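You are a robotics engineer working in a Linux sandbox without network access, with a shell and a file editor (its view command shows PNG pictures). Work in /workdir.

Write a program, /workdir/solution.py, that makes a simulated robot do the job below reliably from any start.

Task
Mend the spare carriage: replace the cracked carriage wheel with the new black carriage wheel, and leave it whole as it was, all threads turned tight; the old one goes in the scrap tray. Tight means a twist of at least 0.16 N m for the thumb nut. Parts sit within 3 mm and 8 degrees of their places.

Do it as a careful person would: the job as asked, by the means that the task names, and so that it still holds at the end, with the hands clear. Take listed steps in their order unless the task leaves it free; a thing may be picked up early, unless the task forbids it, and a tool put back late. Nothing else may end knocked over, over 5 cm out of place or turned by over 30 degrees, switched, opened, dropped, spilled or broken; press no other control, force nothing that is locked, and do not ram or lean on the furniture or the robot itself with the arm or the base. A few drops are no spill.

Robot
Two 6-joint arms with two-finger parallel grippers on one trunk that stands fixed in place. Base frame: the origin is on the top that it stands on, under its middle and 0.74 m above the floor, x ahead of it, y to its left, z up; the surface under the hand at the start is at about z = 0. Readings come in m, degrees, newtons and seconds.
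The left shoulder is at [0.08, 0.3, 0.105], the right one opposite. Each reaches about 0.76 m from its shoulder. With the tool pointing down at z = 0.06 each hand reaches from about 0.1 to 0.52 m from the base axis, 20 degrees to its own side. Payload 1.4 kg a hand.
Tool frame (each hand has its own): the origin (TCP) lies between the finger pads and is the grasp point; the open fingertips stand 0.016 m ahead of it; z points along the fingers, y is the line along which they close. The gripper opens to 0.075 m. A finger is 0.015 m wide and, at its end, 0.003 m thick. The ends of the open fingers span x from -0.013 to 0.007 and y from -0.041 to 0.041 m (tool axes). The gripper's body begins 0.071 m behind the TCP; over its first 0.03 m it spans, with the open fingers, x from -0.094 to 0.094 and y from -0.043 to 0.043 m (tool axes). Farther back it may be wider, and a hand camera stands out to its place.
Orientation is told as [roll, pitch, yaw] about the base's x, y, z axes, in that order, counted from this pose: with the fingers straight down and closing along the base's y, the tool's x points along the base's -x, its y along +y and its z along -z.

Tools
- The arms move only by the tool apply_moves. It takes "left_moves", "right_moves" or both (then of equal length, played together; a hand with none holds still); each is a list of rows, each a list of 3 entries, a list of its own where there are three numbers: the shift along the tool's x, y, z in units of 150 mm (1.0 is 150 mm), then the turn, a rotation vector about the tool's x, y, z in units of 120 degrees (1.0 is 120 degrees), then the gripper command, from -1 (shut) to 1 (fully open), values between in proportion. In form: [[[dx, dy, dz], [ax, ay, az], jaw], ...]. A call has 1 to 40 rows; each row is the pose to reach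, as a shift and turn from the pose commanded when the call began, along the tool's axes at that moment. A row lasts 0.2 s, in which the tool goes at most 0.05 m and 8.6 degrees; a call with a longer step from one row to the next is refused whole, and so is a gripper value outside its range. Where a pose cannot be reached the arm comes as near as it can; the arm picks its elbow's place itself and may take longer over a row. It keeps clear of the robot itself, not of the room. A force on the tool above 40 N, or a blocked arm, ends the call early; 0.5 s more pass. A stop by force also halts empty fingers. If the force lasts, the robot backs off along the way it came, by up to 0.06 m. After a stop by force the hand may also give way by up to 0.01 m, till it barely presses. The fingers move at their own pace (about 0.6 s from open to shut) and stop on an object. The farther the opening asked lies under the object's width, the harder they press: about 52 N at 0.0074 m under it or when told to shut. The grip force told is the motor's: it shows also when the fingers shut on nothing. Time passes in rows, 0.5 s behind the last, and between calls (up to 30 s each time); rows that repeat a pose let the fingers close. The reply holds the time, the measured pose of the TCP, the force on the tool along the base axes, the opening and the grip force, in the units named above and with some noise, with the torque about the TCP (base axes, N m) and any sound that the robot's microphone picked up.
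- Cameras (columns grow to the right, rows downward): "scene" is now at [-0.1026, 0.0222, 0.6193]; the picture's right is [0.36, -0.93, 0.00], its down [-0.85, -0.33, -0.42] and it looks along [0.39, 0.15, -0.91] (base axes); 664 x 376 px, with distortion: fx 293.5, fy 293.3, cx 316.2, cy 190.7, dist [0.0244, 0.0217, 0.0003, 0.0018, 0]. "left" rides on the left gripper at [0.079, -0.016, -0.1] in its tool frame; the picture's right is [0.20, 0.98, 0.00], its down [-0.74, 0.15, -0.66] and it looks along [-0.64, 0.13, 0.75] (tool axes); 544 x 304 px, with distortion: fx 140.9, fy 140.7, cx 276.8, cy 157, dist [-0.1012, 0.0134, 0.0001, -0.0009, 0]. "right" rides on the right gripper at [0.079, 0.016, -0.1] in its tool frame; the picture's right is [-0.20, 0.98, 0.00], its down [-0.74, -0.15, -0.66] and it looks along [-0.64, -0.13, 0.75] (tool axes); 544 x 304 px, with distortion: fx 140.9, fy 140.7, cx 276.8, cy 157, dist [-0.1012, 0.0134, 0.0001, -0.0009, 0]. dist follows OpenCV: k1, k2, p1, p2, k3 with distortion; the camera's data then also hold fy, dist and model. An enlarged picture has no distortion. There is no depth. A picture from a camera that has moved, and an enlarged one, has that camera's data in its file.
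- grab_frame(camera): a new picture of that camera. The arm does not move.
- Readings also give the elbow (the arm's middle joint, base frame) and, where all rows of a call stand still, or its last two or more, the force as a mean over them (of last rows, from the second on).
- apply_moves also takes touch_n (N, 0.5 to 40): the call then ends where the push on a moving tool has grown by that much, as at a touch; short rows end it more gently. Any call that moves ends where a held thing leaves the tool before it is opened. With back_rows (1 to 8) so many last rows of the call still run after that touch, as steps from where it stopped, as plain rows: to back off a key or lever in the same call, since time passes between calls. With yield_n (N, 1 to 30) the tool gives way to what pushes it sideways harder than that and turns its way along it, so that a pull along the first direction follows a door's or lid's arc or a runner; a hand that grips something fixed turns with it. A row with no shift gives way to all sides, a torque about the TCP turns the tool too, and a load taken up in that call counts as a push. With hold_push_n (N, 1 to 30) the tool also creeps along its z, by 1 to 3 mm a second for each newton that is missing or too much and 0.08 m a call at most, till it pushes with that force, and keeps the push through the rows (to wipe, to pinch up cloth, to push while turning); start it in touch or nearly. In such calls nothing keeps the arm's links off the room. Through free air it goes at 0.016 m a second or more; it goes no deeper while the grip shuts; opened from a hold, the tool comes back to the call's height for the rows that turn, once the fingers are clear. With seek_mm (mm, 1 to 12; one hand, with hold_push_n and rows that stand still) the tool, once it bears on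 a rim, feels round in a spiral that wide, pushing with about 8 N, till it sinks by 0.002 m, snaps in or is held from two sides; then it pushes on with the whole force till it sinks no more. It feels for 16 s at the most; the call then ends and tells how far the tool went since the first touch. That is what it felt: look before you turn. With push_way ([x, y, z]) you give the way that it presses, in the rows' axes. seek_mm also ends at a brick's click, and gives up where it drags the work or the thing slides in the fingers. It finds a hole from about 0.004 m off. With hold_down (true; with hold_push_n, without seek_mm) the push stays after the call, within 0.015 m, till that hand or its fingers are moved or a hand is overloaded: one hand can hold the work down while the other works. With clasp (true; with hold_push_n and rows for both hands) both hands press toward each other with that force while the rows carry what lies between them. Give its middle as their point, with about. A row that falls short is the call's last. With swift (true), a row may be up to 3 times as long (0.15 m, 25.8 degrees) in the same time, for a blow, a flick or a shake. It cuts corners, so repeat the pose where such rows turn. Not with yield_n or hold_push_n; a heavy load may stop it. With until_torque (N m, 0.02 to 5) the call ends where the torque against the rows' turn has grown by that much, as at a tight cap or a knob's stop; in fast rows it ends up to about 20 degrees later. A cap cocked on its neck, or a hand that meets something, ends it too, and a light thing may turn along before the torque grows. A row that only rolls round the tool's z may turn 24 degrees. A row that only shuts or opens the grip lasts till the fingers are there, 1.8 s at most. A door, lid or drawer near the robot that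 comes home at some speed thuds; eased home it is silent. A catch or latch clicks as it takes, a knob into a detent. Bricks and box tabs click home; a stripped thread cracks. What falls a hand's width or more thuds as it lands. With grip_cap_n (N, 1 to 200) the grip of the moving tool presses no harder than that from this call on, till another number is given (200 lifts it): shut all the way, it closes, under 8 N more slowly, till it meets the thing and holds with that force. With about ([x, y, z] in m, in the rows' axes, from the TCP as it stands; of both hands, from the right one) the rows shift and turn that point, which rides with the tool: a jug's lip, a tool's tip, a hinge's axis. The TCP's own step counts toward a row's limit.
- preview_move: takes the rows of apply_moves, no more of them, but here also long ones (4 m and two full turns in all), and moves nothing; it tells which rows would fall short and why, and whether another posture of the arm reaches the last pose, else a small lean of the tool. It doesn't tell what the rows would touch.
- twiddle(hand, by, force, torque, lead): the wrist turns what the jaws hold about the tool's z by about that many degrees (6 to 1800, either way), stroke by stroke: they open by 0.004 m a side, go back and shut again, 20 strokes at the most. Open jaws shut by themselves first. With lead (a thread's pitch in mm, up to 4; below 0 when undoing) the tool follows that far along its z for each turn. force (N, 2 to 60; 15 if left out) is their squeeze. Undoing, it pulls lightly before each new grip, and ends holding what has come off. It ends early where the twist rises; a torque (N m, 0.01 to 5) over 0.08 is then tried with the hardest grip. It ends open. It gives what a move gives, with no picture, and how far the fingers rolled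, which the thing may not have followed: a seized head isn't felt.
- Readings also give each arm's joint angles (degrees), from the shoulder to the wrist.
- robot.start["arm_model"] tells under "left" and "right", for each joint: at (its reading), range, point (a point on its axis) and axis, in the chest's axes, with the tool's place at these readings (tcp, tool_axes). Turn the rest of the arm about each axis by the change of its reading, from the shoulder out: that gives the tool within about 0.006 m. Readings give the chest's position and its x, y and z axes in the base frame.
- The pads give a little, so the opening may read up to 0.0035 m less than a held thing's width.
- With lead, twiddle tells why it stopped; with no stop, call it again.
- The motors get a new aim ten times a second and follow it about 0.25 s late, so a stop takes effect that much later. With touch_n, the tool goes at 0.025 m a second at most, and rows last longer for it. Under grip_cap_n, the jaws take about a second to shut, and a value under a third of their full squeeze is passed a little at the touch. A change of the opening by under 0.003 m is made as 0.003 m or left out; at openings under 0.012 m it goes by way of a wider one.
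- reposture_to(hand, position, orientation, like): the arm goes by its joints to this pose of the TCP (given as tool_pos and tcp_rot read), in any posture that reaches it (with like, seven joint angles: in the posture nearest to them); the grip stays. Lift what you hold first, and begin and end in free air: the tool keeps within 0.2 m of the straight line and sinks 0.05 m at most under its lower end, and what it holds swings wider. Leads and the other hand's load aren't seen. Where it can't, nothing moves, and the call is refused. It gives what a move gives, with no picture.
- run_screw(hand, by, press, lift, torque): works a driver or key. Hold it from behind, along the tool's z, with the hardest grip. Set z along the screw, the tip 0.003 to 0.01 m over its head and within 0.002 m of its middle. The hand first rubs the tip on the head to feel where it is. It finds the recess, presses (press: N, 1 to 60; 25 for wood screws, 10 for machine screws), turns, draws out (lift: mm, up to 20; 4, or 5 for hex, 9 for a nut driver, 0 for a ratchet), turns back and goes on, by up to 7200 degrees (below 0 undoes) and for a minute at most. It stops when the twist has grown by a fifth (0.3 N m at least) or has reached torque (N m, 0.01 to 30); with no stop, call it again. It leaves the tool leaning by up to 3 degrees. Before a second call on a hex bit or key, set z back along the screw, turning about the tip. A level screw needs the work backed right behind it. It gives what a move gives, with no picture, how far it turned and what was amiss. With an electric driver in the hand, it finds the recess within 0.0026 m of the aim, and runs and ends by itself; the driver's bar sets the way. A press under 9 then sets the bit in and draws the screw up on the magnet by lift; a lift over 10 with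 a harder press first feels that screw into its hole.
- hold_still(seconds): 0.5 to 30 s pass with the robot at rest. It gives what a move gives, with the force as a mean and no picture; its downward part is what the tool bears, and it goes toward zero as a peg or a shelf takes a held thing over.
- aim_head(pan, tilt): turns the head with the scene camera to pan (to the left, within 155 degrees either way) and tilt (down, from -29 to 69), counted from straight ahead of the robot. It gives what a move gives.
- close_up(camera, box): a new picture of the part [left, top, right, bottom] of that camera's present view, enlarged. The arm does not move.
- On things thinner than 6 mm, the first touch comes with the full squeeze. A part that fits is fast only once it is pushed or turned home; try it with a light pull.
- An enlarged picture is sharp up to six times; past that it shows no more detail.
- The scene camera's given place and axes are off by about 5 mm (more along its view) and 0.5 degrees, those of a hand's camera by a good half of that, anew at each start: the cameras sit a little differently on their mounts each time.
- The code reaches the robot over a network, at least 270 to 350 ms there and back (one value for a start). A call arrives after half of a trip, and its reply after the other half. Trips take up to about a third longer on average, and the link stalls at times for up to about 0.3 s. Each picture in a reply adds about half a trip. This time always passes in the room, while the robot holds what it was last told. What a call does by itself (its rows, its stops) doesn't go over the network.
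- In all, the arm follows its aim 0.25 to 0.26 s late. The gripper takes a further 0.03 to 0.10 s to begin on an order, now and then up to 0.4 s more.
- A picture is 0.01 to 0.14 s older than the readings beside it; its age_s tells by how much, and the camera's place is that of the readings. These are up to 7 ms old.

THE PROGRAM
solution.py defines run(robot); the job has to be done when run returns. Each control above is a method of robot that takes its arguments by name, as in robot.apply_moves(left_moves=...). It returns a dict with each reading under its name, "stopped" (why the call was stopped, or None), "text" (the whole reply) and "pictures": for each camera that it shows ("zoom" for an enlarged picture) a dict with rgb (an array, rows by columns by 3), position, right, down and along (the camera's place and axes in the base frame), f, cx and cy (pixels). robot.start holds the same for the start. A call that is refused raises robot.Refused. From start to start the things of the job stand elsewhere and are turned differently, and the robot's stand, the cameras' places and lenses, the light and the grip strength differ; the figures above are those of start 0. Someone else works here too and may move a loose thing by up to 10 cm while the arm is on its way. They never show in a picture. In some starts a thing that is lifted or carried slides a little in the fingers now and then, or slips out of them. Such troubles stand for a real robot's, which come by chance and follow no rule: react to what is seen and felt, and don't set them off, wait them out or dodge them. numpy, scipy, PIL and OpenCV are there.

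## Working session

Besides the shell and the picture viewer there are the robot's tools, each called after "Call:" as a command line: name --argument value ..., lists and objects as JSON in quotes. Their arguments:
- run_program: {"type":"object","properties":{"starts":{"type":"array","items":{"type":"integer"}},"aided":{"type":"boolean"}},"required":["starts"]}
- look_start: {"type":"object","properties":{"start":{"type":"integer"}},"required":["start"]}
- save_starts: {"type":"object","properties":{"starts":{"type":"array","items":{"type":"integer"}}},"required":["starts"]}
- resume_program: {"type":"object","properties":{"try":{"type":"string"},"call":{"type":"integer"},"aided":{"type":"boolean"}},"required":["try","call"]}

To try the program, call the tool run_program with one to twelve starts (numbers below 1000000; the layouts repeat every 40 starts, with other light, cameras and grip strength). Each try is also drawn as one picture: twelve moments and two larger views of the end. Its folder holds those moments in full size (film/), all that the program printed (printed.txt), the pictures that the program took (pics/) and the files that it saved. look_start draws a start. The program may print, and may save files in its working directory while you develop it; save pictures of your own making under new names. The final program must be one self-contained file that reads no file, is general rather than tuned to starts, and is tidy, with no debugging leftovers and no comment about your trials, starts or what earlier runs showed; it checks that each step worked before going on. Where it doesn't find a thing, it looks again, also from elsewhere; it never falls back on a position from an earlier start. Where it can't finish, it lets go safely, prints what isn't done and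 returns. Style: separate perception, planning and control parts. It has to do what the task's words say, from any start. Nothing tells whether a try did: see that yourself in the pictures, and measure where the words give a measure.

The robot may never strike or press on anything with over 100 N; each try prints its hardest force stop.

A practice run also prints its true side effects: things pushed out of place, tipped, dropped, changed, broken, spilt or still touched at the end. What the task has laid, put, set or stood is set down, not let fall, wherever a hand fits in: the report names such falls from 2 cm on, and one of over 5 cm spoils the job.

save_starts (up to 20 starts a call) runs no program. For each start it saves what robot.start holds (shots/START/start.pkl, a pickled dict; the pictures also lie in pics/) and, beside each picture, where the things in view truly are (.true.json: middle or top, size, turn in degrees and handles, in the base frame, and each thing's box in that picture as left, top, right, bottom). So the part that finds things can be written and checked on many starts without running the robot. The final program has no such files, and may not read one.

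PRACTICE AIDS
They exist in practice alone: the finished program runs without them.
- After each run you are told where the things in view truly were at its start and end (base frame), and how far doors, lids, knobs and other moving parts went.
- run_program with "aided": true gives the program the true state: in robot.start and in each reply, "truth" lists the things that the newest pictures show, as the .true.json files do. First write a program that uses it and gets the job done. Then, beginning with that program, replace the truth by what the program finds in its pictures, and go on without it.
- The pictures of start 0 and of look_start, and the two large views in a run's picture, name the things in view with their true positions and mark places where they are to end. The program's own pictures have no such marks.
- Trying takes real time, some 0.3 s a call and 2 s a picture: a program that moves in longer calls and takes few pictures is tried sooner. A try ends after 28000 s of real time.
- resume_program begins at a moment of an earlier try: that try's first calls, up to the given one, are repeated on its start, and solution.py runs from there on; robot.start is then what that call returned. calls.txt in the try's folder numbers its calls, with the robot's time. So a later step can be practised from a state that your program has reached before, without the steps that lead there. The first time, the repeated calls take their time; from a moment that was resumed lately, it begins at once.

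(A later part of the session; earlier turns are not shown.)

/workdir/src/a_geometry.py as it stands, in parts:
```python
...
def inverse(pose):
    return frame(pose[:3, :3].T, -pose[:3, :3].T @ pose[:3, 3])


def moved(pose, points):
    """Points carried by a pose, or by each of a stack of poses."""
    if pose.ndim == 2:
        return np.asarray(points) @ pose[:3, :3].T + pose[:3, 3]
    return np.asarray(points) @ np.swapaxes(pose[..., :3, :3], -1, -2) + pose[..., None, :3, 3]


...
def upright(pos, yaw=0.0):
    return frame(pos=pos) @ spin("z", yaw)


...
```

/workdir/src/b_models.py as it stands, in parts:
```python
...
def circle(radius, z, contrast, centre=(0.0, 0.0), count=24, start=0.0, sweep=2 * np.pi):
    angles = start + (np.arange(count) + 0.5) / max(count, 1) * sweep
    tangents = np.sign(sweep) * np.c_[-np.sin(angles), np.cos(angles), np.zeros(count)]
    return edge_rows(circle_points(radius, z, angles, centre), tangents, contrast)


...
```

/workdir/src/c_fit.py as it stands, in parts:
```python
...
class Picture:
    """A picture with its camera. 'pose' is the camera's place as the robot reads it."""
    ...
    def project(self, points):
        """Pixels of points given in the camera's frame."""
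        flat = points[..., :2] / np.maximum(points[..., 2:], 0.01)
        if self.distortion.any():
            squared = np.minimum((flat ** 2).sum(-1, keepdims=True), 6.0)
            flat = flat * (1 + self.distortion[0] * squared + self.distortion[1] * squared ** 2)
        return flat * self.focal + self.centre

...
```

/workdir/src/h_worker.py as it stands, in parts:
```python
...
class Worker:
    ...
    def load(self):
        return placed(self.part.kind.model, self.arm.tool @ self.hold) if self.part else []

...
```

```bash
cd /workdir && awk '$1>=222 && $1<=239' runs/023_start250/log.txt | cut -c1-200; awk '$1>=274 && $1<=310' runs/023_start250/log.txt | grep -v "fit newwheelX" | cut -c1-200; head -12 runs/023_start250/log.txt | cut -c1-200
```

```text
 223  492.4        fit carriage 0.92 159 d [-0.5 -0.5  0. ] [0.3 0.1 0. ] sd [0.3 0.1 0.3] [0.4 0.5 0.2]
 224  497.3        settled [-0.2  0.   0.7] [ 0.1 -0.1 -0. ] sag [ 0.  -0.2 -0.2 -0.1  0.1 -0. ]
 226  498.5      fit spacer 1.00 25 d [1.5 0.1 0.8] [0.2 0.4 0. ] sd [0.5 0.2 1. ] [0.7 2.6 0. ]
 227  498.5      fit carriage 0.92 138 d [1.  1.3 0.2] [ 0.3 -0.4 -0.1] sd [0.3 0.1 0.3] [0.5 0.6 0.2]
 227  498.5      height 51.6 read 53.2
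 229  501.0      fit carriage 0.94 145 d [0.1 1.3 0.3] [ 0.2 -0.  -0.2] sd [0.3 0.1 0.3] [0.5 0.5 0.2]
 229  501.0      height 56.4 read 58.3
 229  501.0      pulled True tool [323.7 -69.5 56.7 h-139 t0.2] F [-0.2, -0.3, -3.4] T -0.01 o 14.5
 230  505.1    > set_down right [230.0 -50.0 0.0 h56 t0.0] table
 230  505.1      > travel right [229.1 -51.4 63.8 h-124 t0.6]
 232  508.0      fit spacer 0.97 56 d [ 0.1  0.  -0.2] [-0.1  0.8  0. ] sd [0.3 0.2 0.5] [0.7 0.8 0. ]
 232  508.0      hold [-2.0 -0.0 18.9 h180 t1.4] part [-132.6 21.8 47.7 h56 t0.7] o 14.5 F [-1.0, -0.9, 1.9]
 234  513.4      settled [0.7 1.8 2.5] [ 0.3 -0.4 -0.1] sag [-0.  -0.1 -0.  -0.2  0.1 -0.1]
 237  521.8  !! TROUBLE something is in the way of the spacer
 237  521.8  > recover right
 238  522.8    > rise right 0.02957 0.003
 239  525.6  > recover left
 239  525.6  > remove  spacer(hand 0.0)
 239  525.6    > set_down right [250.0 -210.0 0.0 h25 t0.0] table
 239  525.6      > travel right [248.2 -210.9 63.9 h-155 t1.4]
 274  596.0      released [406.7 207.6 3.1 h-15 t0.4] tool [405.8 207.2 21.9 h165 t9.9] F [0.2, 0.0, 0.3] T -0.04 o 53.7
 274  596.0      > rise left 0.02
 276  597.7      fit crackedwheel 0.99 91 d [ 1.7  0.3 -0.1] [0.5 0.  0. ] sd [0.2 0.1 0.2] [0.4 0.3 0. ]
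 276  597.7  > install  new wheel(table 0.0)
 276  597.7    > rest left
 276  597.7      > travel left [322.6 303.0 346.7 h178 t48.3] 0.075
 276  597.7        > rise left 0.01613 0.005
 278  604.8    > take right new wheel(table 0.0) T(cost 0.0 lean 0 end [324.4 -69.3 20.0 h41 t0.0])
 278  604.8      > close_in right new wheel(table 0.0) [0.0 0.0 17.5 h180 t0.0] [165.6 -81.3 0.0 h64 t0.0]
 278  604.8        > travel right [165.6 -81.3 57.5 h-116 t0.0] 0.054
 280  610.4        fit newwheel 0.00 0 d [0. 0. 0.] [0. 0. 0.] sd [15. 15.  4.] [1.5 1.5 0. ]
 280  610.4  !! TROUBLE the new wheel is not where it was
 280  610.4  > recover right
 280  610.4  > recover left
 280  610.4  > install  new wheel(lost 0.0)
 280  610.4    > rest left
 280  610.4    > look_for right new wheel(lost 0.0) 0.06 [166.6 -79.2 112.0 h-116 t10.0]
 280  610.4      > travel right [166.6 -79.2 112.0 h-116 t10.0] 0.075
 286  613.1      seek new wheel [165.6 -81.3   0. ] 0.06 -> (array([232.6, -72.9,  10. ]), [0.01, 0.0, 1.0]) TRUTH []
 286  613.1    looked new wheel(table 0.0) [232.5 -72.9 0.0 h17 t0.0]
 286  613.1    > rest left
 286  613.1    > take right new wheel(table 0.0) T(cost 0.0 lean 0 end [324.4 -69.3 20.0 h41 t0.0])
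 286  613.1      > close_in right new wheel(table 0.0) [0.0 0.0 17.5 h180 t0.0] [232.5 -72.9 0.0 h38 t0.0]
 286  613.1        > travel right [232.5 -72.9 57.5 h-142 t0.0] 0.054
 288  619.9        fit newwheel 0.98 90 d [ 4.5  0.5 -0.5] [ 0.1  0.4 -0. ] sd [0.4 0.2 0.6] [0.8 0.7 0. ]
 290  621.8        fit newwheel 0.97 89 d [-1.   0.2  0. ] [-0.1  0.5  0. ] sd [0.2 0.1 0.3] [0.5 0.5 0. ]
 291  626.8        settled [-0.2 -0.4  0.1] [-0.1  0.   0.2] sag [-0.  -0.1 -0.  -0.3  0.1  0. ]
 293  628.5      fit newwheel 0.93 71 d [0.7 0.1 0.1] [ 0.2  0.8 -0. ] sd [0.3 0.1 0.4] [0.5 0.5 0. ]
 294  631.4    > fit_on right [324.4 -69.3 20.0 h41 t0.0]
 294  631.4      > travel right [323.7 -70.0 96.5 h-139 t0.9]
 296  634.3      fit carriage 0.93 158 d [ 0.5 -0.6 -0.2] [ 0.3  0.1 -0.1] sd [0.2 0.1 0.4] [0.4 0.4 0.2]
 297  634.3      fit newwheel 0.93 71 d [ 0.3  0.  -0.4] [ 0.3 -0.3  0. ] sd [0.3 0.1 0.3] [0.5 0.5 0. ]
 297  634.3      hold [-1.3 0.1 17.9 h-180 t0.6] part [-39.4 1.4 82.1 h41 t1.1] o 34.8 F [0.8, 1.5, 1.5]
 298  639.1      settled [0.3 1.  0.5] [ 0.1 -0.4  0.1] sag [-0.1 -0.  -0.  -0.2  0.1 -0. ]
 299  639.1      fit carriage 0.93 161 d [-0.   1.5  0.3] [ 0.5 -0.1  0.1] sd [0.2 0.1 0.4] [0.4 0.4 0.2]
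 300  639.1      fit newwheel 0.99 75 d [0.1 0.  0.1] [ 0.2 -0.4  0. ] sd [0.3 0.1 0.3] [0.4 0.4 0. ]
 300  639.1      hold [-1.2 0.0 17.7 h-180 t0.3] part [-39.5 0.0 71.5 h41 t0.7] o 34.8 F [0.7, 1.4, 0.7]
 301  645.2      pressed None tool [323.8 -70.1 79.6 h-139 t0.7] F [0.4, -0.3, 0.3] T -0.01 o 34.8
 302  645.2      fit carriage 0.94 162 d [ 0.4  0.5 -0. ] [ 0.3 -0.1 -0.1] sd [0.3 0.1 0.3] [0.4 0.4 0.2]
 303  645.2      fit newwheel 0.97 74 d [-0.   0.  -0.1] [ 0.3  0.2 -0. ] sd [0.3 0.1 0.3] [0.5 0.4 0. ]
 303  645.2      hold [-1.2 0.1 17.9 h-180 t0.5] part [-40.1 -0.3 61.7 h41 t0.4] o 34.8 F [0.4, -0.3, 0.3]
 304  651.2      pressed None tool [323.1 -69.8 75.1 h-139 t0.6] F [0.1, 0.6, 1.3] T 0.0 o 34.8
 305  651.2      fit carriage 0.90 154 d [-0.4  0.9  0.2] [ 0.2 -0.1  0.1] sd [0.3 0.1 0.3] [0.4 0.4 0.2]
 306  651.2      fit newwheel 0.96 73 d [ 0.  0. -0.] [ 0.3 -0.1  0. ] sd [0.3 0.1 0.3] [0.5 0.4 0. ]
 306  651.2      hold [-1.2 0.1 17.9 h-180 t0.4] part [-40.2 -0.3 57.2 h41 t0.3] o 34.8 F [0.1, 0.6, 1.3]
 308  659.0      pressed None tool [324.0 -68.5 38.2 h-139 t0.7] F [0.4, 0.3, 1.6] T 0.04 o 34.8
 309  659.0      fit carriage 0.89 143 d [0.6 1.  0.3] [ 0.3 -0.9  0.2] sd [0.3 0.1 0.3] [0.4 0.5 0.2]
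 310  659.0      fit newwheel 1.00 62 d [-0.1  0.1 -0. ] [0.4 0.2 0. ] sd [0.3 0.1 0.3] [0.4 0.5 0. ]
 310  659.0      hold [-1.2 0.1 17.9 h-180 t0.7] part [-39.4 0.5 20.2 h41 t0.4] o 34.8 F [0.4, 0.3, 1.6]
   0    0.0  > survey 
   3    1.3    examine carriage [354. -63.   0.] 0.99 409 [365.1 -67.9 0.0 h0 t0.0]
   4    1.3    examine scrap tray [408. 204.   0.] 0.95 95 [407.8 201.0 0.0 h102 t0.0]
   5    1.3    examine new wheel [165. -78.   0.] 0.93 86 [165.6 -81.3 0.0 h0 t0.0]
  11   10.0    > rest left
  11   10.0      > travel left [320.3 295.7 350.0 h179 t50.0] 0.075
  14   18.3    > rest right
  14   18.3      > travel right [320.3 -295.6 350.0 h-179 t50.0] 0.075
  19   27.6    > rest left
  19   27.6    > rest right
  21   29.8    > rest left
  21   29.8    > rest right
```

View /workdir/runs/023_start188/film.png

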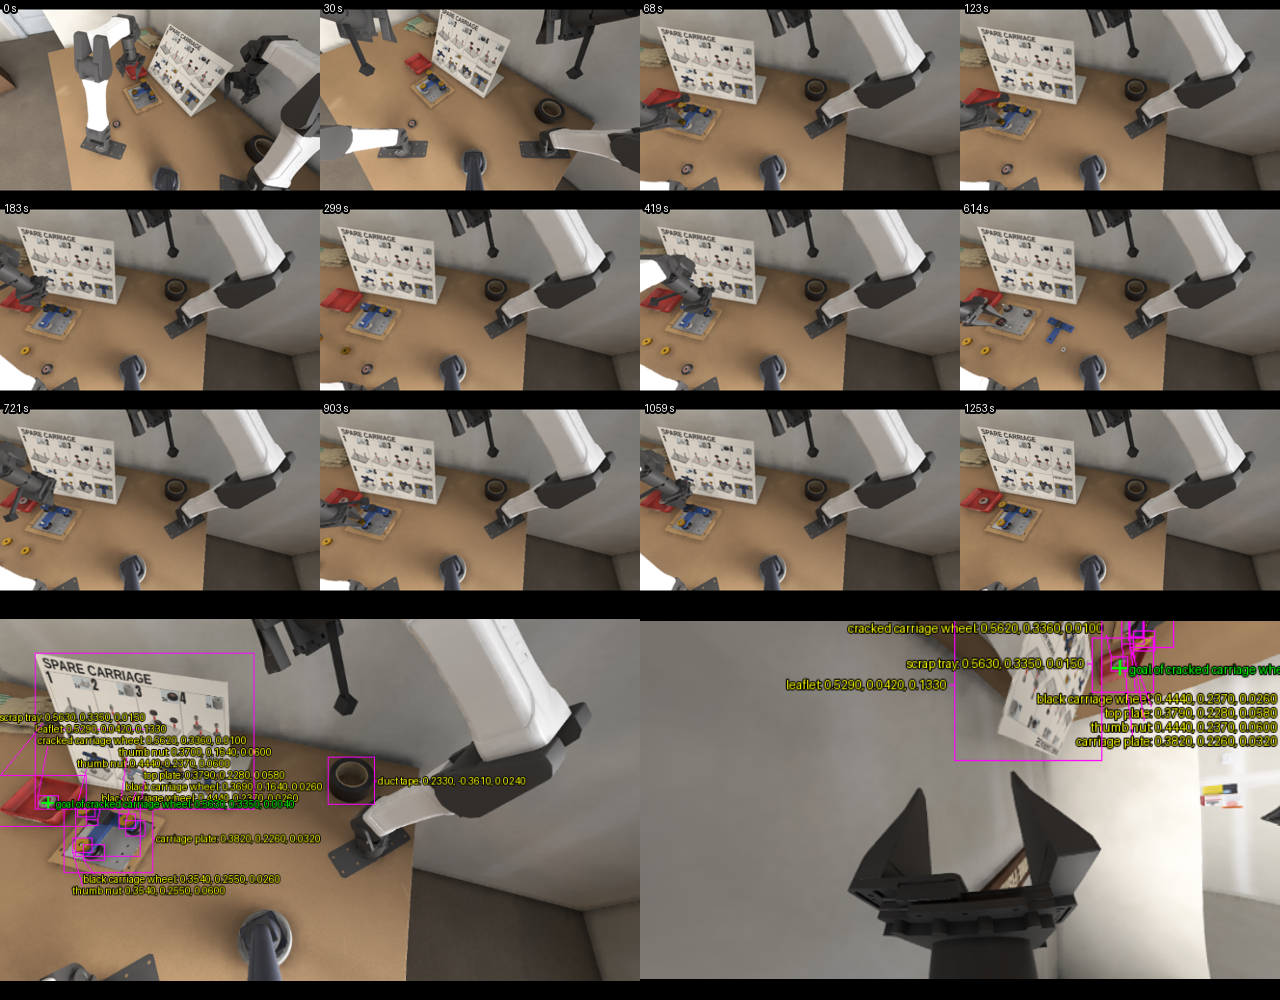

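```bash
cd /workdir && ls runs/023_start188/film runs/023_start188/pics | head -50; head -30 runs/023_start188/calls.txt | cut -c1-150; python3 - <<'EOF'
import pickle,json
s=pickle.load(open('/workdir/shots/28/start.pkl','rb'))
print(s['right_tool_pos'],s['left_tool_pos'])
for c in ('scene','left','right'):
    for t in json.load(open(f'/workdir/shots/28/pics/000_{c}.true.json'))['things']:
        if t['name']=='leaflet': print(t)
EOF
```

```text
runs/023_start188/film:
00_0s.png
01_30s.png
02_68s.png
03_123s.png
04_183s.png
05_299s.png
06_419s.png
07_614s.png
08_721s.png
09_903s.png
10_1059s.png
11_1253s.png

runs/023_start188/pics:
000_left.json
000_left.png
000_right.json
000_right.png
000_scene.json
000_scene.png
002_scene.json
002_scene.png
003_zoom.json
003_zoom.png
004_zoom.json
004_zoom.png
005_zoom.json
005_zoom.png
008_scene.json
008_scene.png
009_zoom.json
009_zoom.png
011_scene.json
011_scene.png
012_zoom.json
012_zoom.png
013_zoom.json
013_zoom.png
014_zoom.json
014_zoom.png
025_scene.json
025_scene.png
026_zoom.json
026_zoom.png
028_scene.json
028_scene.png
030_scene.json
030_scene.png
033_zoom.json
1 1.4 s aim_head
2 1.7 s grab_frame
3 2.2 s close_up
4 4.6 s close_up
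5 5.7 s close_up
6 7.6 s aim_head
7 7.9 s grab_frame
8 8.4 s close_up
9 11.2 s aim_head
10 11.5 s grab_frame
11 12.1 s close_up
12 13.6 s close_up
13 14.2 s close_up
14 15.6 s apply_moves
15 16.6 s reposture_to
16 22.0 s apply_moves
17 23.1 s apply_moves
18 24.1 s reposture_to
19 27.7 s apply_moves
20 29.3 s aim_head
21 29.6 s grab_frame
22 30.1 s close_up
23 32.6 s aim_head
24 32.9 s grab_frame
25 35.1 s aim_head
26 35.4 s grab_frame
27 42.1 s apply_moves
28 42.4 s close_up
29 44.5 s apply_moves
30 44.8 s close_up
[0.3873, -0.2182, 0.1244] [0.398, 0.2937, 0.1238]
{'name': 'leaflet', 'centre': [0.532, 0.041, 0.133], 'size': [0.42, 0.193, 0.265], 'yaw': -130.0, 'tilt': 0, 'foot_top_z': [0.0, 0.265], 'box': [342, 50, 513, 226]}
{'name': 'leaflet', 'centre': [0.532, 0.041, 0.133], 'size': [0.42, 0.193, 0.265], 'yaw': -130.0, 'tilt': 0, 'foot_top_z': [0.0, 0.265], 'box': [-130, -71, 251, 386]}
{'name': 'leaflet', 'centre': [0.532, 0.041, 0.133], 'size': [0.42, 0.193, 0.265], 'yaw': -130.0, 'tilt': 0, 'foot_top_z': [0.0, 0.265], 'box': [299, 28, 591, 355]}
```

```bash
cd /workdir && python3 - <<'EOF'
import cv2,numpy as np
d='runs/023_start188/'
import glob
fs=sorted(glob.glob(d+'film/*.png'))
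def L(f): return cv2.imread(f).astype(int)
outs=[]
for a,b in ((d+'pics/002_scene.png',d+'pics/025_scene.png'),(d+'pics/011_scene.png',d+'pics/030_scene.png'),(fs[2],fs[5]),(fs[5],fs[-1])):
    A,B=L(a),L(b); outs.append(cv2.resize(np.clip(np.abs(A-B)*3+0.25*A,0,255).astype(np.uint8),(664,376)))
cv2.imwrite('/tmp/m.png',np.vstack([np.hstack(outs[:2]),np.hstack(outs[2:])]))
EOF
sed -n 14,24p runs/023_start188/log.txt | cut -c1-160;  sed -n 1,14p runs/023_start188/log.txt | cut -c1-160
```

```text
  24   32.6    > rest left
  24   32.6    > rest right
  26   35.1  carriage [382.4 221.9 0.0 h-45 t0.0] cracked [-40.   0.] tray [566.6 331.6 0.0 h46 t0.0] wheel [173.8 284.5 0.0 h0 t0.0]
  26   35.1  > remove  thumb nut(carriage 0.0)
  26   35.1    > rest right
  26   35.1    > unscrew left thumb nut(carriage 0.0) S0/-100..80
  26   35.1      > close_in left thumb nut(carriage 0.0) [0.0 0.0 20.0 h180 t0.0] [0.0 0.0 0.0 h-100 t0.0]
  26   35.1        > travel left [354.2 250.3 129.0 h80 t0.0] 0.047
  28   42.1        fit carriage 0.97 340 d [ 1.1  1.4 -0.5] [ 0.8 -0.6 -0.8] sd [0.3 0.1 0.3] [0.2 0.5 0.2]
  28   42.1        > travel left [354.2 250.3 99.0 h80 t0.0] 0.047
  30   44.5        fit carriage 0.96 323 d [-0.2  0.6  0.8] [ 0.4  0.1 -0.3] sd [0.2 0.1 0.2] [0.2 0.4 0.1]
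   0    0.0  > survey 
   3    1.4    examine carriage [363. 228.   0.] 0.95 361 [382.4 221.9 0.0 h-45 t0.0]
   4    1.4    examine scrap tray [543. 291.   0.] 0.39 16 [542.7 307.6 0.0 h46 t0.0]
   5    1.4    examine new wheel [174. 282.   0.] 0.99 91 [173.8 284.5 0.0 h0 t0.0]
   8    7.6    examine scrap tray [543. 285.   0.] 1.00 22 [572.0 331.9 0.0 h44 t0.0]
  11   11.2    examine scrap tray [543. 294.   0.] 0.43 18 [542.6 313.1 0.0 h46 t0.0]
  13   11.2    > rest left
  13   11.2      > travel left [320.1 295.4 350.0 h179 t50.0] 0.075
  16   22.0    > rest right
  16   22.0      > travel right [312.4 -237.1 350.0 h-166 t50.0] 0.075
  22   29.3    examine scrap tray [567. 342.   0.] 0.82 82 [566.6 331.6 0.0 h46 t0.0]
  22   29.3    > rest left
  22   29.3    > rest right
  24   32.6    > rest left
```

View /tmp/m.png

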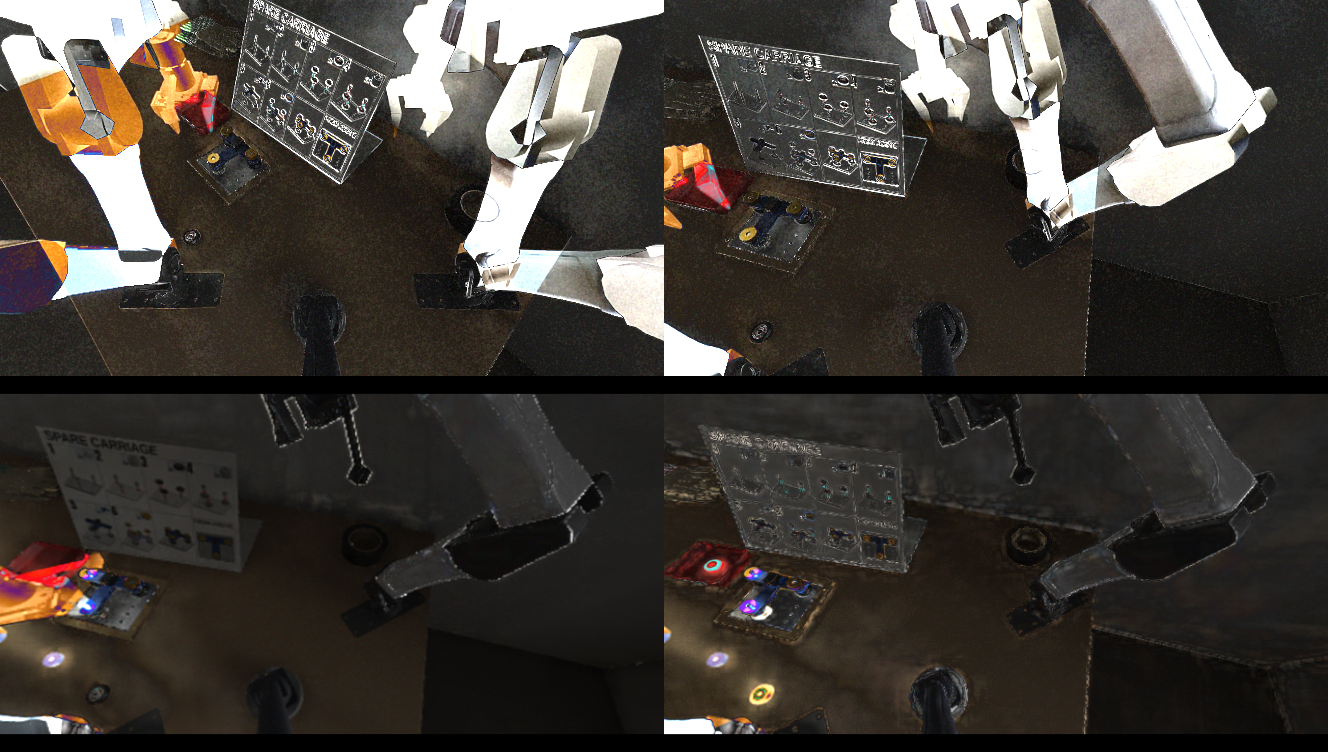

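```bash
cd /workdir/dev && cat > t35.py <<'EOF'
"""offline: clearance of the first move (to rest) from the true leaflet"""
from t6 import *
def leaflet(s):
    for c in ('scene','left','right'):
        for t in json.load(open(f'../shots/{s}/pics/000_{c}.true.json'))['things']:
            if t['name']=='leaflet': return t
def board(t,lean):
    (w,d,h)=t['size']; P=upright((*t['centre'][:2],0),t['yaw'])
    front=-1 if (P[:2,1]@np.array(t['centre'][:2]))>0 else 1
    u,v=np.meshgrid(np.linspace(-w/2,w/2,85),np.linspace(0,1,55))
    return moved(P,np.c_[u.ravel(),front*(d/2-v.ravel()*lean),v.ravel()*h])
if __name__=='__main__':
  s=28; t=leaflet(s); st=pickle.load(open(f'../shots/{s}/start.pkl','rb')); pic=Picture(st['pictures']['scene'])
  im=np.clip(pic.rgb[:,:,::-1],0,255).astype(np.uint8).copy(); im=cv2.resize(im,None,fx=2,fy=2)
  for lean,c in ((.08,(0,255,0)),(.13,(0,0,255)),(.19,(255,0,0))):
    B=board(t,lean).reshape(55,85,3)
    for p in pic.project(moved(inverse(pic.pose),np.vstack([B[0,::6],B[-1,::6]]))): cv2.circle(im,(int(p[0]*2),int(p[1]*2)),2,c,-1)
  cv2.imwrite('/tmp/m.png',im)
  for s in range(40):
    st=pickle.load(open(f'../shots/{s}/start.pkl','rb')); t=leaflet(s)
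    print(s,st['left_tool_pos'],st['right_tool_pos'],t and (t['centre'][:2],t['yaw']))
EOF
python3 t35.py
```

```text
0 [0.3964, 0.2938, 0.1148] [0.3978, -0.2956, 0.1222] None
1 [0.3967, 0.294, 0.1066] [0.3983, -0.2946, 0.1241] ([0.567, -0.039], -96.0)
2 [0.3062, 0.2947, 0.1343] [0.3982, -0.2945, 0.1218] None
3 [0.3983, 0.2942, 0.1137] [0.3971, -0.2942, 0.122] None
4 [0.398, 0.2946, 0.1366] [0.3108, -0.2951, 0.1822] ([0.502, -0.023], -131.0)
5 [0.3974, 0.295, 0.1175] [0.3065, -0.2953, 0.125] None
6 [0.3969, 0.2939, 0.1291] [0.3979, -0.2952, 0.1219] ([0.632, 0.083], -51.0)
7 [0.397, 0.2945, 0.1143] [0.3981, -0.2948, 0.1221] ([0.707, 0.059], -132.0)
8 [0.3974, 0.2943, 0.1165] [0.3055, -0.2946, 0.1249] None
9 [0.3978, 0.2946, 0.1175] [0.3067, -0.2952, 0.1257] None
10 [0.398, 0.2945, 0.121] [0.3979, -0.2942, 0.1229] ([0.568, -0.158], -95.0)
11 [0.3985, 0.295, 0.1253] [0.3973, -0.294, 0.1252] ([0.637, -0.086], -130.0)
12 [0.3973, 0.2944, 0.1163] [0.387, -0.2176, 0.1236] ([0.491, 0.019], -142.0)
13 [0.3977, 0.2954, 0.1166] [0.3871, -0.2179, 0.124] None
14 [0.3975, 0.2949, 0.1137] [0.3887, -0.2202, 0.1239] ([0.544, 0.005], -138.0)
15 [0.3979, 0.2939, 0.1121] [0.3988, -0.295, 0.122] ([0.579, -0.068], -100.0)
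16 [0.3973, 0.2943, 0.117] [0.3064, -0.2953, 0.1245] None
17 [0.3983, 0.2939, 0.1165] [0.387, -0.218, 0.1235] None
18 [0.3979, 0.2948, 0.1142] [0.3973, -0.2942, 0.122] None
19 [0.3972, 0.2938, 0.1142] [0.3983, -0.2953, 0.122] ([0.652, -0.015], -130.0)
20 [0.3977, 0.294, 0.1155] [0.388, -0.2173, 0.1234] ([0.578, 0.095], -130.0)
21 [0.397, 0.2944, 0.1193] [0.3985, -0.2942, 0.1215] ([0.622, -0.159], -77.0)
22 [0.3973, 0.2944, 0.1145] [0.3988, -0.2947, 0.1218] ([0.569, -0.165], -93.0)
23 [0.3967, 0.2942, 0.1199] [0.3868, -0.2194, 0.1258] ([0.512, 0.028], -132.0)
24 [0.398, 0.2936, 0.1157] [0.3879, -0.2178, 0.1232] ([0.611, 0.082], -131.0)
25 [0.3972, 0.2947, 0.1146] [0.3984, -0.2946, 0.1221] None
26 [0.3973, 0.2942, 0.1163] [0.3874, -0.2171, 0.1236] ([0.557, 0.045], -142.0)
27 [0.3982, 0.2945, 0.1135] [0.3872, -0.2173, 0.1242] ([0.588, 0.048], -138.0)
28 [0.398, 0.2937, 0.1238] [0.3873, -0.2182, 0.1244] ([0.532, 0.041], -130.0)
29 [0.3975, 0.2944, 0.115] [0.398, -0.2952, 0.122] ([0.578, -0.041], -149.0)
30 [0.3984, 0.2943, 0.1237] [0.3054, -0.2955, 0.1253] ([0.572, -0.038], -139.0)
31 [0.3983, 0.2954, 0.1095] [0.3889, -0.2195, 0.1263] None
32 [0.3978, 0.2943, 0.1161] [0.3878, -0.2178, 0.124] None
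33 [0.3969, 0.2939, 0.1142] [0.3979, -0.2949, 0.122] ([0.554, -0.12], -90.0)
34 [0.3977, 0.2939, 0.1169] [0.3059, -0.2952, 0.125] None
35 [0.3975, 0.2943, 0.1141] [0.3983, -0.2941, 0.1217] None
36 [0.3971, 0.2946, 0.1115] [0.3982, -0.2945, 0.1221] None
37 [0.3973, 0.294, 0.1176] [0.3059, -0.2949, 0.1249] None
38 [0.3981, 0.2944, 0.1142] [0.3881, -0.2199, 0.1219] ([0.643, 0.081], -141.0)
39 [0.3954, 0.294, 0.1181] [0.3873, -0.2183, 0.1236] ([0.566, 0.021], -139.0)
```

View /tmp/m.png

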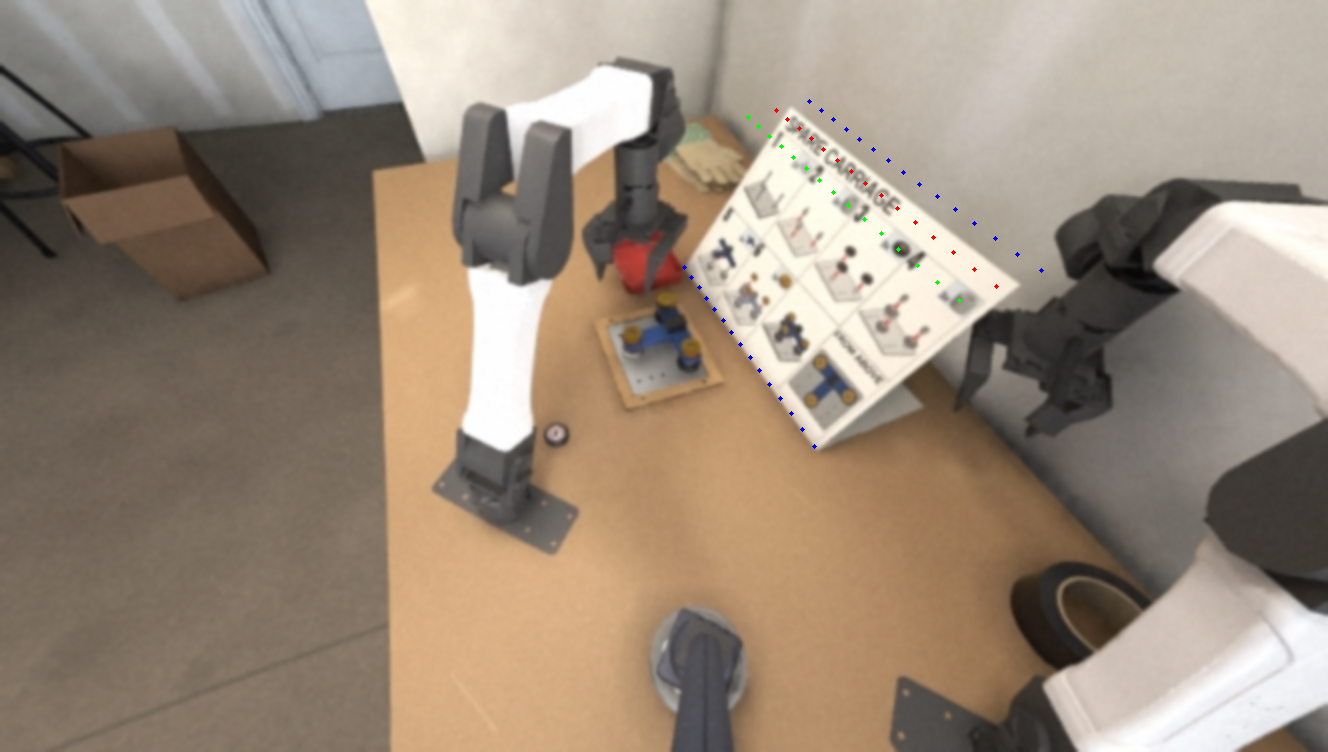

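```bash
cd /workdir; ls; ls runs | tail -20; wc -l src/*.py solution.py; cat dev/build.sh; cat dev/t35.py
```

```text
dev
log.txt
pics
runs
sends.txt
shots
solution.py
src
start0
022_start217
022_start226
022_start229
022_start233
022_start234
022_start235
022_start238
022_start239
023_start148
023_start188
023_start240
023_start243
023_start244
023_start245
023_start247
023_start248
023_start249
023_start250
023_start251
023_start252
   131 src/a_geometry.py
   296 src/b_models.py
   225 src/c_fit.py
   234 src/d_scene.py
   169 src/dd_eye.py
    97 src/e_kin.py
   254 src/f_plan.py
   244 src/g_arm.py
   350 src/h_worker.py
   280 src/i_job.py
  2382 solution.py
  4662 total
#!/bin/bash
# usage: build.sh [extra files]
cd /workdir; cat src/*.py "$@" > solution.py; python3 -m py_compile solution.py && rm -rf __pycache__
"""offline: clearance of the first move (to rest) from the true leaflet"""
from t6 import *
def leaflet(s):
    for c in ('scene','left','right'):
        for t in json.load(open(f'../shots/{s}/pics/000_{c}.true.json'))['things']:
            if t['name']=='leaflet': return t
def board(t,lean):
    (w,d,h)=t['size']; P=upright((*t['centre'][:2],0),t['yaw'])
    front=-1 if (P[:2,1]@np.array(t['centre'][:2]))>0 else 1
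    u,v=np.meshgrid(np.linspace(-w/2,w/2,85),np.linspace(0,1,55))
    return moved(P,np.c_[u.ravel(),front*(d/2-v.ravel()*lean),v.ravel()*h])
if __name__=='__main__':
  s=28; t=leaflet(s); st=pickle.load(open(f'../shots/{s}/start.pkl','rb')); pic=Picture(st['pictures']['scene'])
  im=np.clip(pic.rgb[:,:,::-1],0,255).astype(np.uint8).copy(); im=cv2.resize(im,None,fx=2,fy=2)
  for lean,c in ((.08,(0,255,0)),(.13,(0,0,255)),(.19,(255,0,0))):
    B=board(t,lean).reshape(55,85,3)
    for p in pic.project(moved(inverse(pic.pose),np.vstack([B[0,::6],B[-1,::6]]))): cv2.circle(im,(int(p[0]*2),int(p[1]*2)),2,c,-1)
  cv2.imwrite('/tmp/m.png',im)
  for s in range(40):
    st=pickle.load(open(f'../shots/{s}/start.pkl','rb')); t=leaflet(s)
    print(s,st['left_tool_pos'],st['right_tool_pos'],t and (t['centre'][:2],t['yaw']))
```

```bash
cd /workdir; cat src/f_plan.py
```

```text
# ======================================================================
# Planning: grips, places and routes
# ======================================================================
# Far places are reached with the fingers leaning outward, near ones with them
# leaning inward, about the line along which they close; the pads then still lie
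# flat on an upright part.

LEANS = (0, 5, 10, 15, 20, 25, 30, 35, 40, -10, -20, -30, -40)
MOST_LEAN, ANY_LEAN = 40, sorted(range(-170, 181, 10), key=abs)
YAWS = np.arange(-135, 136, 15)
OVER_POSTS = POST_TOP + 14 * MM


def grip_on(kind, lean, turn=0.0):
    """The tool's pose in a part's frame."""
    angle = np.radians(lean)
    depth = kind.point[2] - kind.tip - 6 * MM * abs(np.sin(angle))
    beyond = depth / np.cos(angle) if abs(lean) <= MOST_LEAN else 3 * MM
    return upright(kind.point, turn) @ spin("y", -lean) @ frame(FINGERS_DOWN) @ shift(z=beyond - FINGERTIP)


def excess_lean(grip):
    """By how much a part stays tipped when it is set down with a grip that leans too far for the table."""
    lean = np.degrees(np.arctan2(grip[0, 2], -grip[2, 2]))
    return round(lean - np.clip(lean, -MOST_LEAN, MOST_LEAN))


def raised(pose, height):
    return shift(z=height) @ pose


def rise_for(pose, on_post):
    """How far a part is lifted straight up from a pose."""
    return max(OVER_POSTS - pose[2, 3], 0.024) if on_post else 0.04


def finger_points(opening):
    """Points on the fingers' outsides, from the tips up."""
    sections = ((16, -6, 6, 3), (3, -16, 8, 6), (-11, -27, 9, 8.5), (-23, -38, 9, 12), (-35, -48, 10, 16),
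                (-47, -59, 11, 20), (-60, -70, 12, 25))
    return np.array([(x * MM, side * (opening / 2 + thick * MM), z * MM) for z, x0, x1, thick in sections
                     for x in np.linspace(x0, x1, 3) for side in (1, -1)])


def body_points():
    """Points on the hand's body and camera."""
    grids = [np.linspace(low, high, np.ceil((high - low) / (0.025, 0.025, 0.06)).astype(int)[k] + 1)[:, k]
             for low, high in ((box.hull.min(0), box.hull.max(0)) for box in HAND_BODY[:2]) for k in range(3)]
    return np.array([point for box in (grids[:3], grids[3:]) for point in itertools.product(*box)])


BODY_POINTS = body_points()


class Boxes:
    """The pieces of a model as boxes and cylinders, to keep clear of."""

    def __init__(self, model):
        self.solids = [(inverse(at @ frame(pos=(piece.hull.min(0) + piece.hull.max(0)) / 2)), np.ptp(piece.hull, axis=0) / 2,
                        piece.round) for piece, at in model if len(piece.hull)]

    def clearance(self, points):
        least = np.full(points.shape[:-1], 1.0)
        for into, half, is_round in self.solids:
            way = np.abs(moved(into, points))
            out = np.stack([np.hypot(way[..., 0], way[..., 1]), way[..., 2]], -1) - half[1:] if is_round else way - half
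            least = np.minimum(least, np.linalg.norm(np.maximum(out, 0), axis=-1) + np.minimum(out.max(-1), 0))
        return least


def shortfall(clearance, wanted):
    """By what share the least clearance of each set of points falls short of the wanted one."""
    return np.maximum(0.0, 1.0 - clearance.min(-1) / wanted)


class Transfer:
    """How an arm is to move a part: its grip, and the part's poses at the start and at the end."""

    def __init__(self, cost, grip, start, end):
        self.cost, self.grip, self.start, self.end = cost, grip, start, end


class Strokes:
    """How a nut is to be turned: with what lean, and between which headings (the first is the lower)."""

    def __init__(self, lean, low, high):
        self.lean, self.low, self.high, self.middle = lean, low, high, (low + high) / 2
        self.grip = grip_on(NUT_KIND, lean)


class Planner:
    """Plans for one arm that handles a part (or none), while the other arm rests."""

    def __init__(self, bench, arm, other, part=None):
        self.bench, self.arm, self.part = bench, arm, part
        self.boxes = Boxes(bench.things(without=part, hollow=True) + TRUNK)
        bones, tool = other.chain.bones(other.rest), other.chain.pose(other.rest)
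        self.other = spatial.cKDTree(np.vstack([np.linspace(a, b, 6) for a, b in zip(bones, bones[1:])]
                                               + [moved(tool, BODY_POINTS[::4]), tool[None, :3, 3]]))

    def outward(self, pose):
        return bearing(pose[:2, 3] - self.arm.chain.foot)

    def crowding(self, joints, points):
        """How near the arm comes to the room and to the other arm; 'points' are those of its hand."""
        wrist = self.arm.chain.bones(joints)[:, 3:]
        room = self.bench.room
        near_room = np.concatenate([room.clearance(points), room.clearance(wrist) - LINK_RADIUS], 1)
        near_arm = np.concatenate([self.other.query(points[:, ::3])[0], self.other.query(wrist)[0] - LINK_RADIUS], 1)
        return 1.5 * shortfall(near_room, 0.03) + 20.0 * shortfall(near_arm - LINK_RADIUS, 0.03) ** 2

    def finger_ways(self, tools, place):
        """Points of the fingers that must be clear of things; round a part that lies astray, all that they pass."""
        kind = self.part.kind
        if place != "astray":
            return moved(tools, finger_points(kind.opening)[12 * (place == "carriage"):])
        points = moved(tools, np.vstack([finger_points(kind.opening), finger_points(kind.width)]))
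        points[..., 2] = np.maximum(points[..., 2], points[..., 2].min(1, keepdims=True) + 6 * MM)
        return np.concatenate([points + height * UP for height in np.arange(0.0, 40.0, 9.0) * MM], 1)

    def grip_costs(self, poses, grip, place):
        """The cost of holding the part with a grip at each pose and above it; infinite if that cannot be."""
        tools = np.array(poses) @ grip
        joints, short = self.arm.joints_for(tools, margin=3.0)
        rise = rise_for(poses[0], place == "carriage") - 8 * MM
        above = self.arm.joints_for(raised(tools, rise), joints, margin=1.0)[1]
        costs, good = np.full(len(tools), np.inf), (short < 0.3 * MM) & (above < 0.3 * MM)
        if good.any():
            tools, joints = tools[good], joints[good]
            body, fingers = moved(tools, BODY_POINTS), moved(tools, finger_points(self.part.kind.opening))
            near_body = np.minimum(self.boxes.clearance(body), body[..., 2])
            near_fingers = self.boxes.clearance(self.finger_ways(tools, place))
            costs[good] = (8.0 * shortfall(near_body, 0.02) ** 2 + 8.0 * shortfall(near_fingers, 0.01) ** 2
                           + self.crowding(joints, np.concatenate([body, fingers], 1))
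                           + 5.0 * self.arm.chain.stretch(joints) ** 2 + (joints[:, -1] / 90.0) ** 2
                           + np.where(np.minimum(near_body.min(1), near_fingers.min(1) + 3 * MM) < 3 * MM, np.inf, 0.0))
            if place == "astray" and self.bench.over_nest([poses[0][:3, 3]], 0.02):
                costs[good] += 50.0 * (1.0 + tools[:, 2, 2])
            for tried in self.part.tried:
                costs[good] += 6.0 * np.exp(-((pose_error(tools, tried) / spread(0.03, 35.0)) ** 2).sum(1))
        return costs

    def ways_to_hold(self, pose, yaws=YAWS):
        """A round part may be thought of as turned any way; a tipped one as long as its y stays about level."""
        if not self.part.kind.round:
            return [pose]
        if tilt(pose) < 0.01:
            return [upright(pose[:3, 3], self.outward(pose) + yaw) for yaw in yaws]
        ways = [turned_like(pose, spin("y", 90)) @ spin("z", turn) for turn in range(0, 360, 15)]
        return [way for way in ways if abs(way[2, 1]) < 0.2]

    def transfer(self, starts, ends, extra_costs, to_post):
        """The best way from one of the start poses to one of the end poses, or None."""
        best, kind = None, self.part.kind
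        leans = ANY_LEAN if kind.round and self.part.place == "astray" else LEANS
        for lean, turn in itertools.product(leans, (0,) if kind.round else (0, 180)):
            grip = grip_on(kind, lean, turn)
            cost = 0.3 * (min(abs(lean), MOST_LEAN) / 10.0) ** 2 + abs(excess_lean(grip)) / 4.0
            if best is not None and cost > best.cost:
                continue
            taking = self.grip_costs(starts, grip, self.part.place)
            way = self.delivery(grip, ends, extra_costs, to_post) if np.isfinite(taking).any() else None
            if way is not None and (best is None or cost + taking.min() + way.cost < best.cost):
                best = Transfer(cost + taking.min() + way.cost, grip, starts[np.argmin(taking)], way.end)
        return best

    def delivery(self, grip, ends, extra_costs, to_post):
        """The best of the end poses for the part when it is held with a grip, or None."""
        ends = np.array(ends) @ self.part.kind.tipped(0 if to_post else excess_lean(grip))
        costs = self.grip_costs(ends, grip, "carriage" if to_post else "table") + extra_costs
        return Transfer(costs.min(), grip, None, ends[np.argmin(costs)]) if np.isfinite(costs.min()) else None

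    def vantage(self, spot, yaw, slant):
        """A pose of the tool, with about that yaw and lean, from which its camera looks down on a spot; or None."""
        height = 0.03 if self.bench.over_nest([spot], 0.05) else 0.01
        poses, choices = [upright((*spot[:2], height), self.outward(shift(*spot)) + turn) for turn in YAWS], []
        for lean in (-10, 0, 10, 20, 30, 45):
            grip = spin("y", -lean) @ frame(FINGERS_DOWN) @ shift(-0.02, 0.0, -0.1)
            costs = self.grip_costs(poses, grip, "table") + ((YAWS - yaw) / 40.0) ** 2 + abs(lean - slant) / 10.0
            choices.append((costs.min(), poses[np.argmin(costs)] @ grip))
        cost, tool = min(choices, key=lambda choice: choice[0])
        return tool if np.isfinite(cost) else None

    def strokes(self):
        """The best lean and span for turning the part, a nut, on its post, or None."""
        seat = self.bench.carriage @ self.part.seat
        poses, choices = self.ways_to_hold(seat), []
        for lean in LEANS[:6]:
            costs = self.grip_costs(poses, grip_on(NUT_KIND, lean), "carriage")
            for steps in (3, 4, 6, 8, 10, 12):
                spans = np.lib.stride_tricks.sliding_window_view(costs, steps + 1)
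                totals = 0.6 * spans.mean(1) + 0.4 * spans.max(1) + 0.3 * (lean / 10.0) ** 2 + 24.0 / steps
                choices += [(total, lean, k, k + steps) for k, total in enumerate(totals)]
        cost, lean, low, high = min(choices)
        return Strokes(lean, *(self.outward(seat) + YAWS[[low, high]])) if np.isfinite(cost) else None

    def places_in_tray(self, yaws=YAWS[5:-5:2]):
        """Poses on the tray's floor, and their costs; tipping the part gives the hand more reach."""
        offsets = [(x * 24 * MM, y * 15 * MM) for x in (0, -1, 1) for y in (0, -1, 1)]
        ways = [(raised(way, 0.4 * MM * tip) @ self.part.kind.tipped(-tip), 15.0 * np.hypot(*offset) + tip / 3.0)
                for offset in offsets for tip in (0, 7, 14)
                for way in self.ways_to_hold(self.bench.tray.pose @ shift(*offset, TRAY_FLOOR), yaws)]
        return [pose for pose, _ in ways], np.array([cost for _, cost in ways])

    def places_on_table(self, taker, shunned):
        """Poses on bare table, handy for the arm that takes the part from there, and their costs."""
        kind, bench = self.part.kind, self.bench
        spots = bench.room.free_spots(0.6 * kind.radius + 0.012)
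        costs = 3.0 * np.linalg.norm(spots - bench.carriage[:3, 3], axis=1)
        for arm in (self.arm, taker):
            reach = np.linalg.norm(spots[:, :2] - arm.chain.foot, axis=1)
            costs += (np.maximum(0.0, np.abs(reach - 0.29) - 0.05) / 0.08) ** 2
        spots, costs = spots[costs < 10.0], costs[costs < 10.0]
        any_way = not kind.round or self.part.place in ("astray", "hand")
        turns = np.array((0, -30, 30, -60, 60, -90, 90) if any_way else (0, -45, 45))
        poses = np.tile(np.eye(4), (len(spots), len(turns), 1, 1))
        poses[..., :3, :3] = rotations(np.radians(bearing(spots[:, :2] - taker.chain.foot)[:, None] + turns)[..., None] * UP)
        poses[..., :3, 3] = spots[:, None]
        points = moved(poses, kind.footprint)
        keep_off = Boxes(bench.things(without=self.part) + TRUNK + shunned)
        room = np.minimum(keep_off.clearance(points), bench.room.elbow_room_at(points) + 0.01).min(-1)
        costs = costs[:, None] + (turns / 60.0) ** 2 + 4.0 * np.maximum(0.0, 1.0 - room / 0.06) ** 2
        costs[room < 0.02] = np.inf
        chosen = []
        for k in np.argsort(costs.min(1))[:np.isfinite(costs.min(1)).sum()]:
            if len(chosen) < 14 and (np.linalg.norm(spots[chosen] - spots[k], axis=1) > 0.035).all():
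                chosen.append(k)
        usable = np.isfinite(costs[chosen])
        return list(poses[chosen][usable]), costs[chosen][usable]

    def route(self, goal, opening, load=()):
        """Postures that lead to a pose of the tool, clear of everything; 'load' are points in the tool's frame."""
        arm, points = self.arm, np.vstack([BODY_POINTS, finger_points(opening), np.reshape(load, (-1, 3))])
        ends = np.array([arm.joints, arm.joints_for(goal, lever=0.03)[0]])
        tools, routes = arm.tool_at(ends), []
        for height, pull in itertools.product((0.0, 0.11, 0.15, 0.2), (0.0, 0.06, 0.13)):
            corners, away = tools.copy(), tools[:, :2, 3] - arm.chain.foot
            reach = np.linalg.norm(away, axis=1, keepdims=True)
            corners[:, :2, 3] -= unit(away) * np.clip(reach - max(0.2, reach.max() - 2 * pull), 0.0, 2 * pull)
            corners[:, 2, 3] = np.maximum(corners[:, 2, 3], height)
            stops = [ends[0], *arm.joints_for(corners, ends, lever=0.03, margin=1.0)[0], ends[1]]
            postures = np.vstack([np.linspace(a, b, self.rows_between(a, b) + 1)[1:] for a, b in zip(stops, stops[1:])]
                                 + [ends[1]])
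            swept = moved(arm.tool_at(postures), points)
            near = np.minimum(self.boxes.clearance(swept), swept[..., 2])
            routes.append((0.05 * len(postures) + (6.0 * shortfall(near, 0.02) ** 2 + self.crowding(postures, swept)).sum(),
                           postures))
        return min(routes, key=lambda item: item[0])[1]

    def rows_between(self, a, b):
        distance, angle = gap(self.arm.chain.pose(a), self.arm.chain.pose(b))
        return int(np.ceil(max(distance / 0.02, angle / 7.0, np.abs(a - b).max() / 7.0) - 0.02))
```

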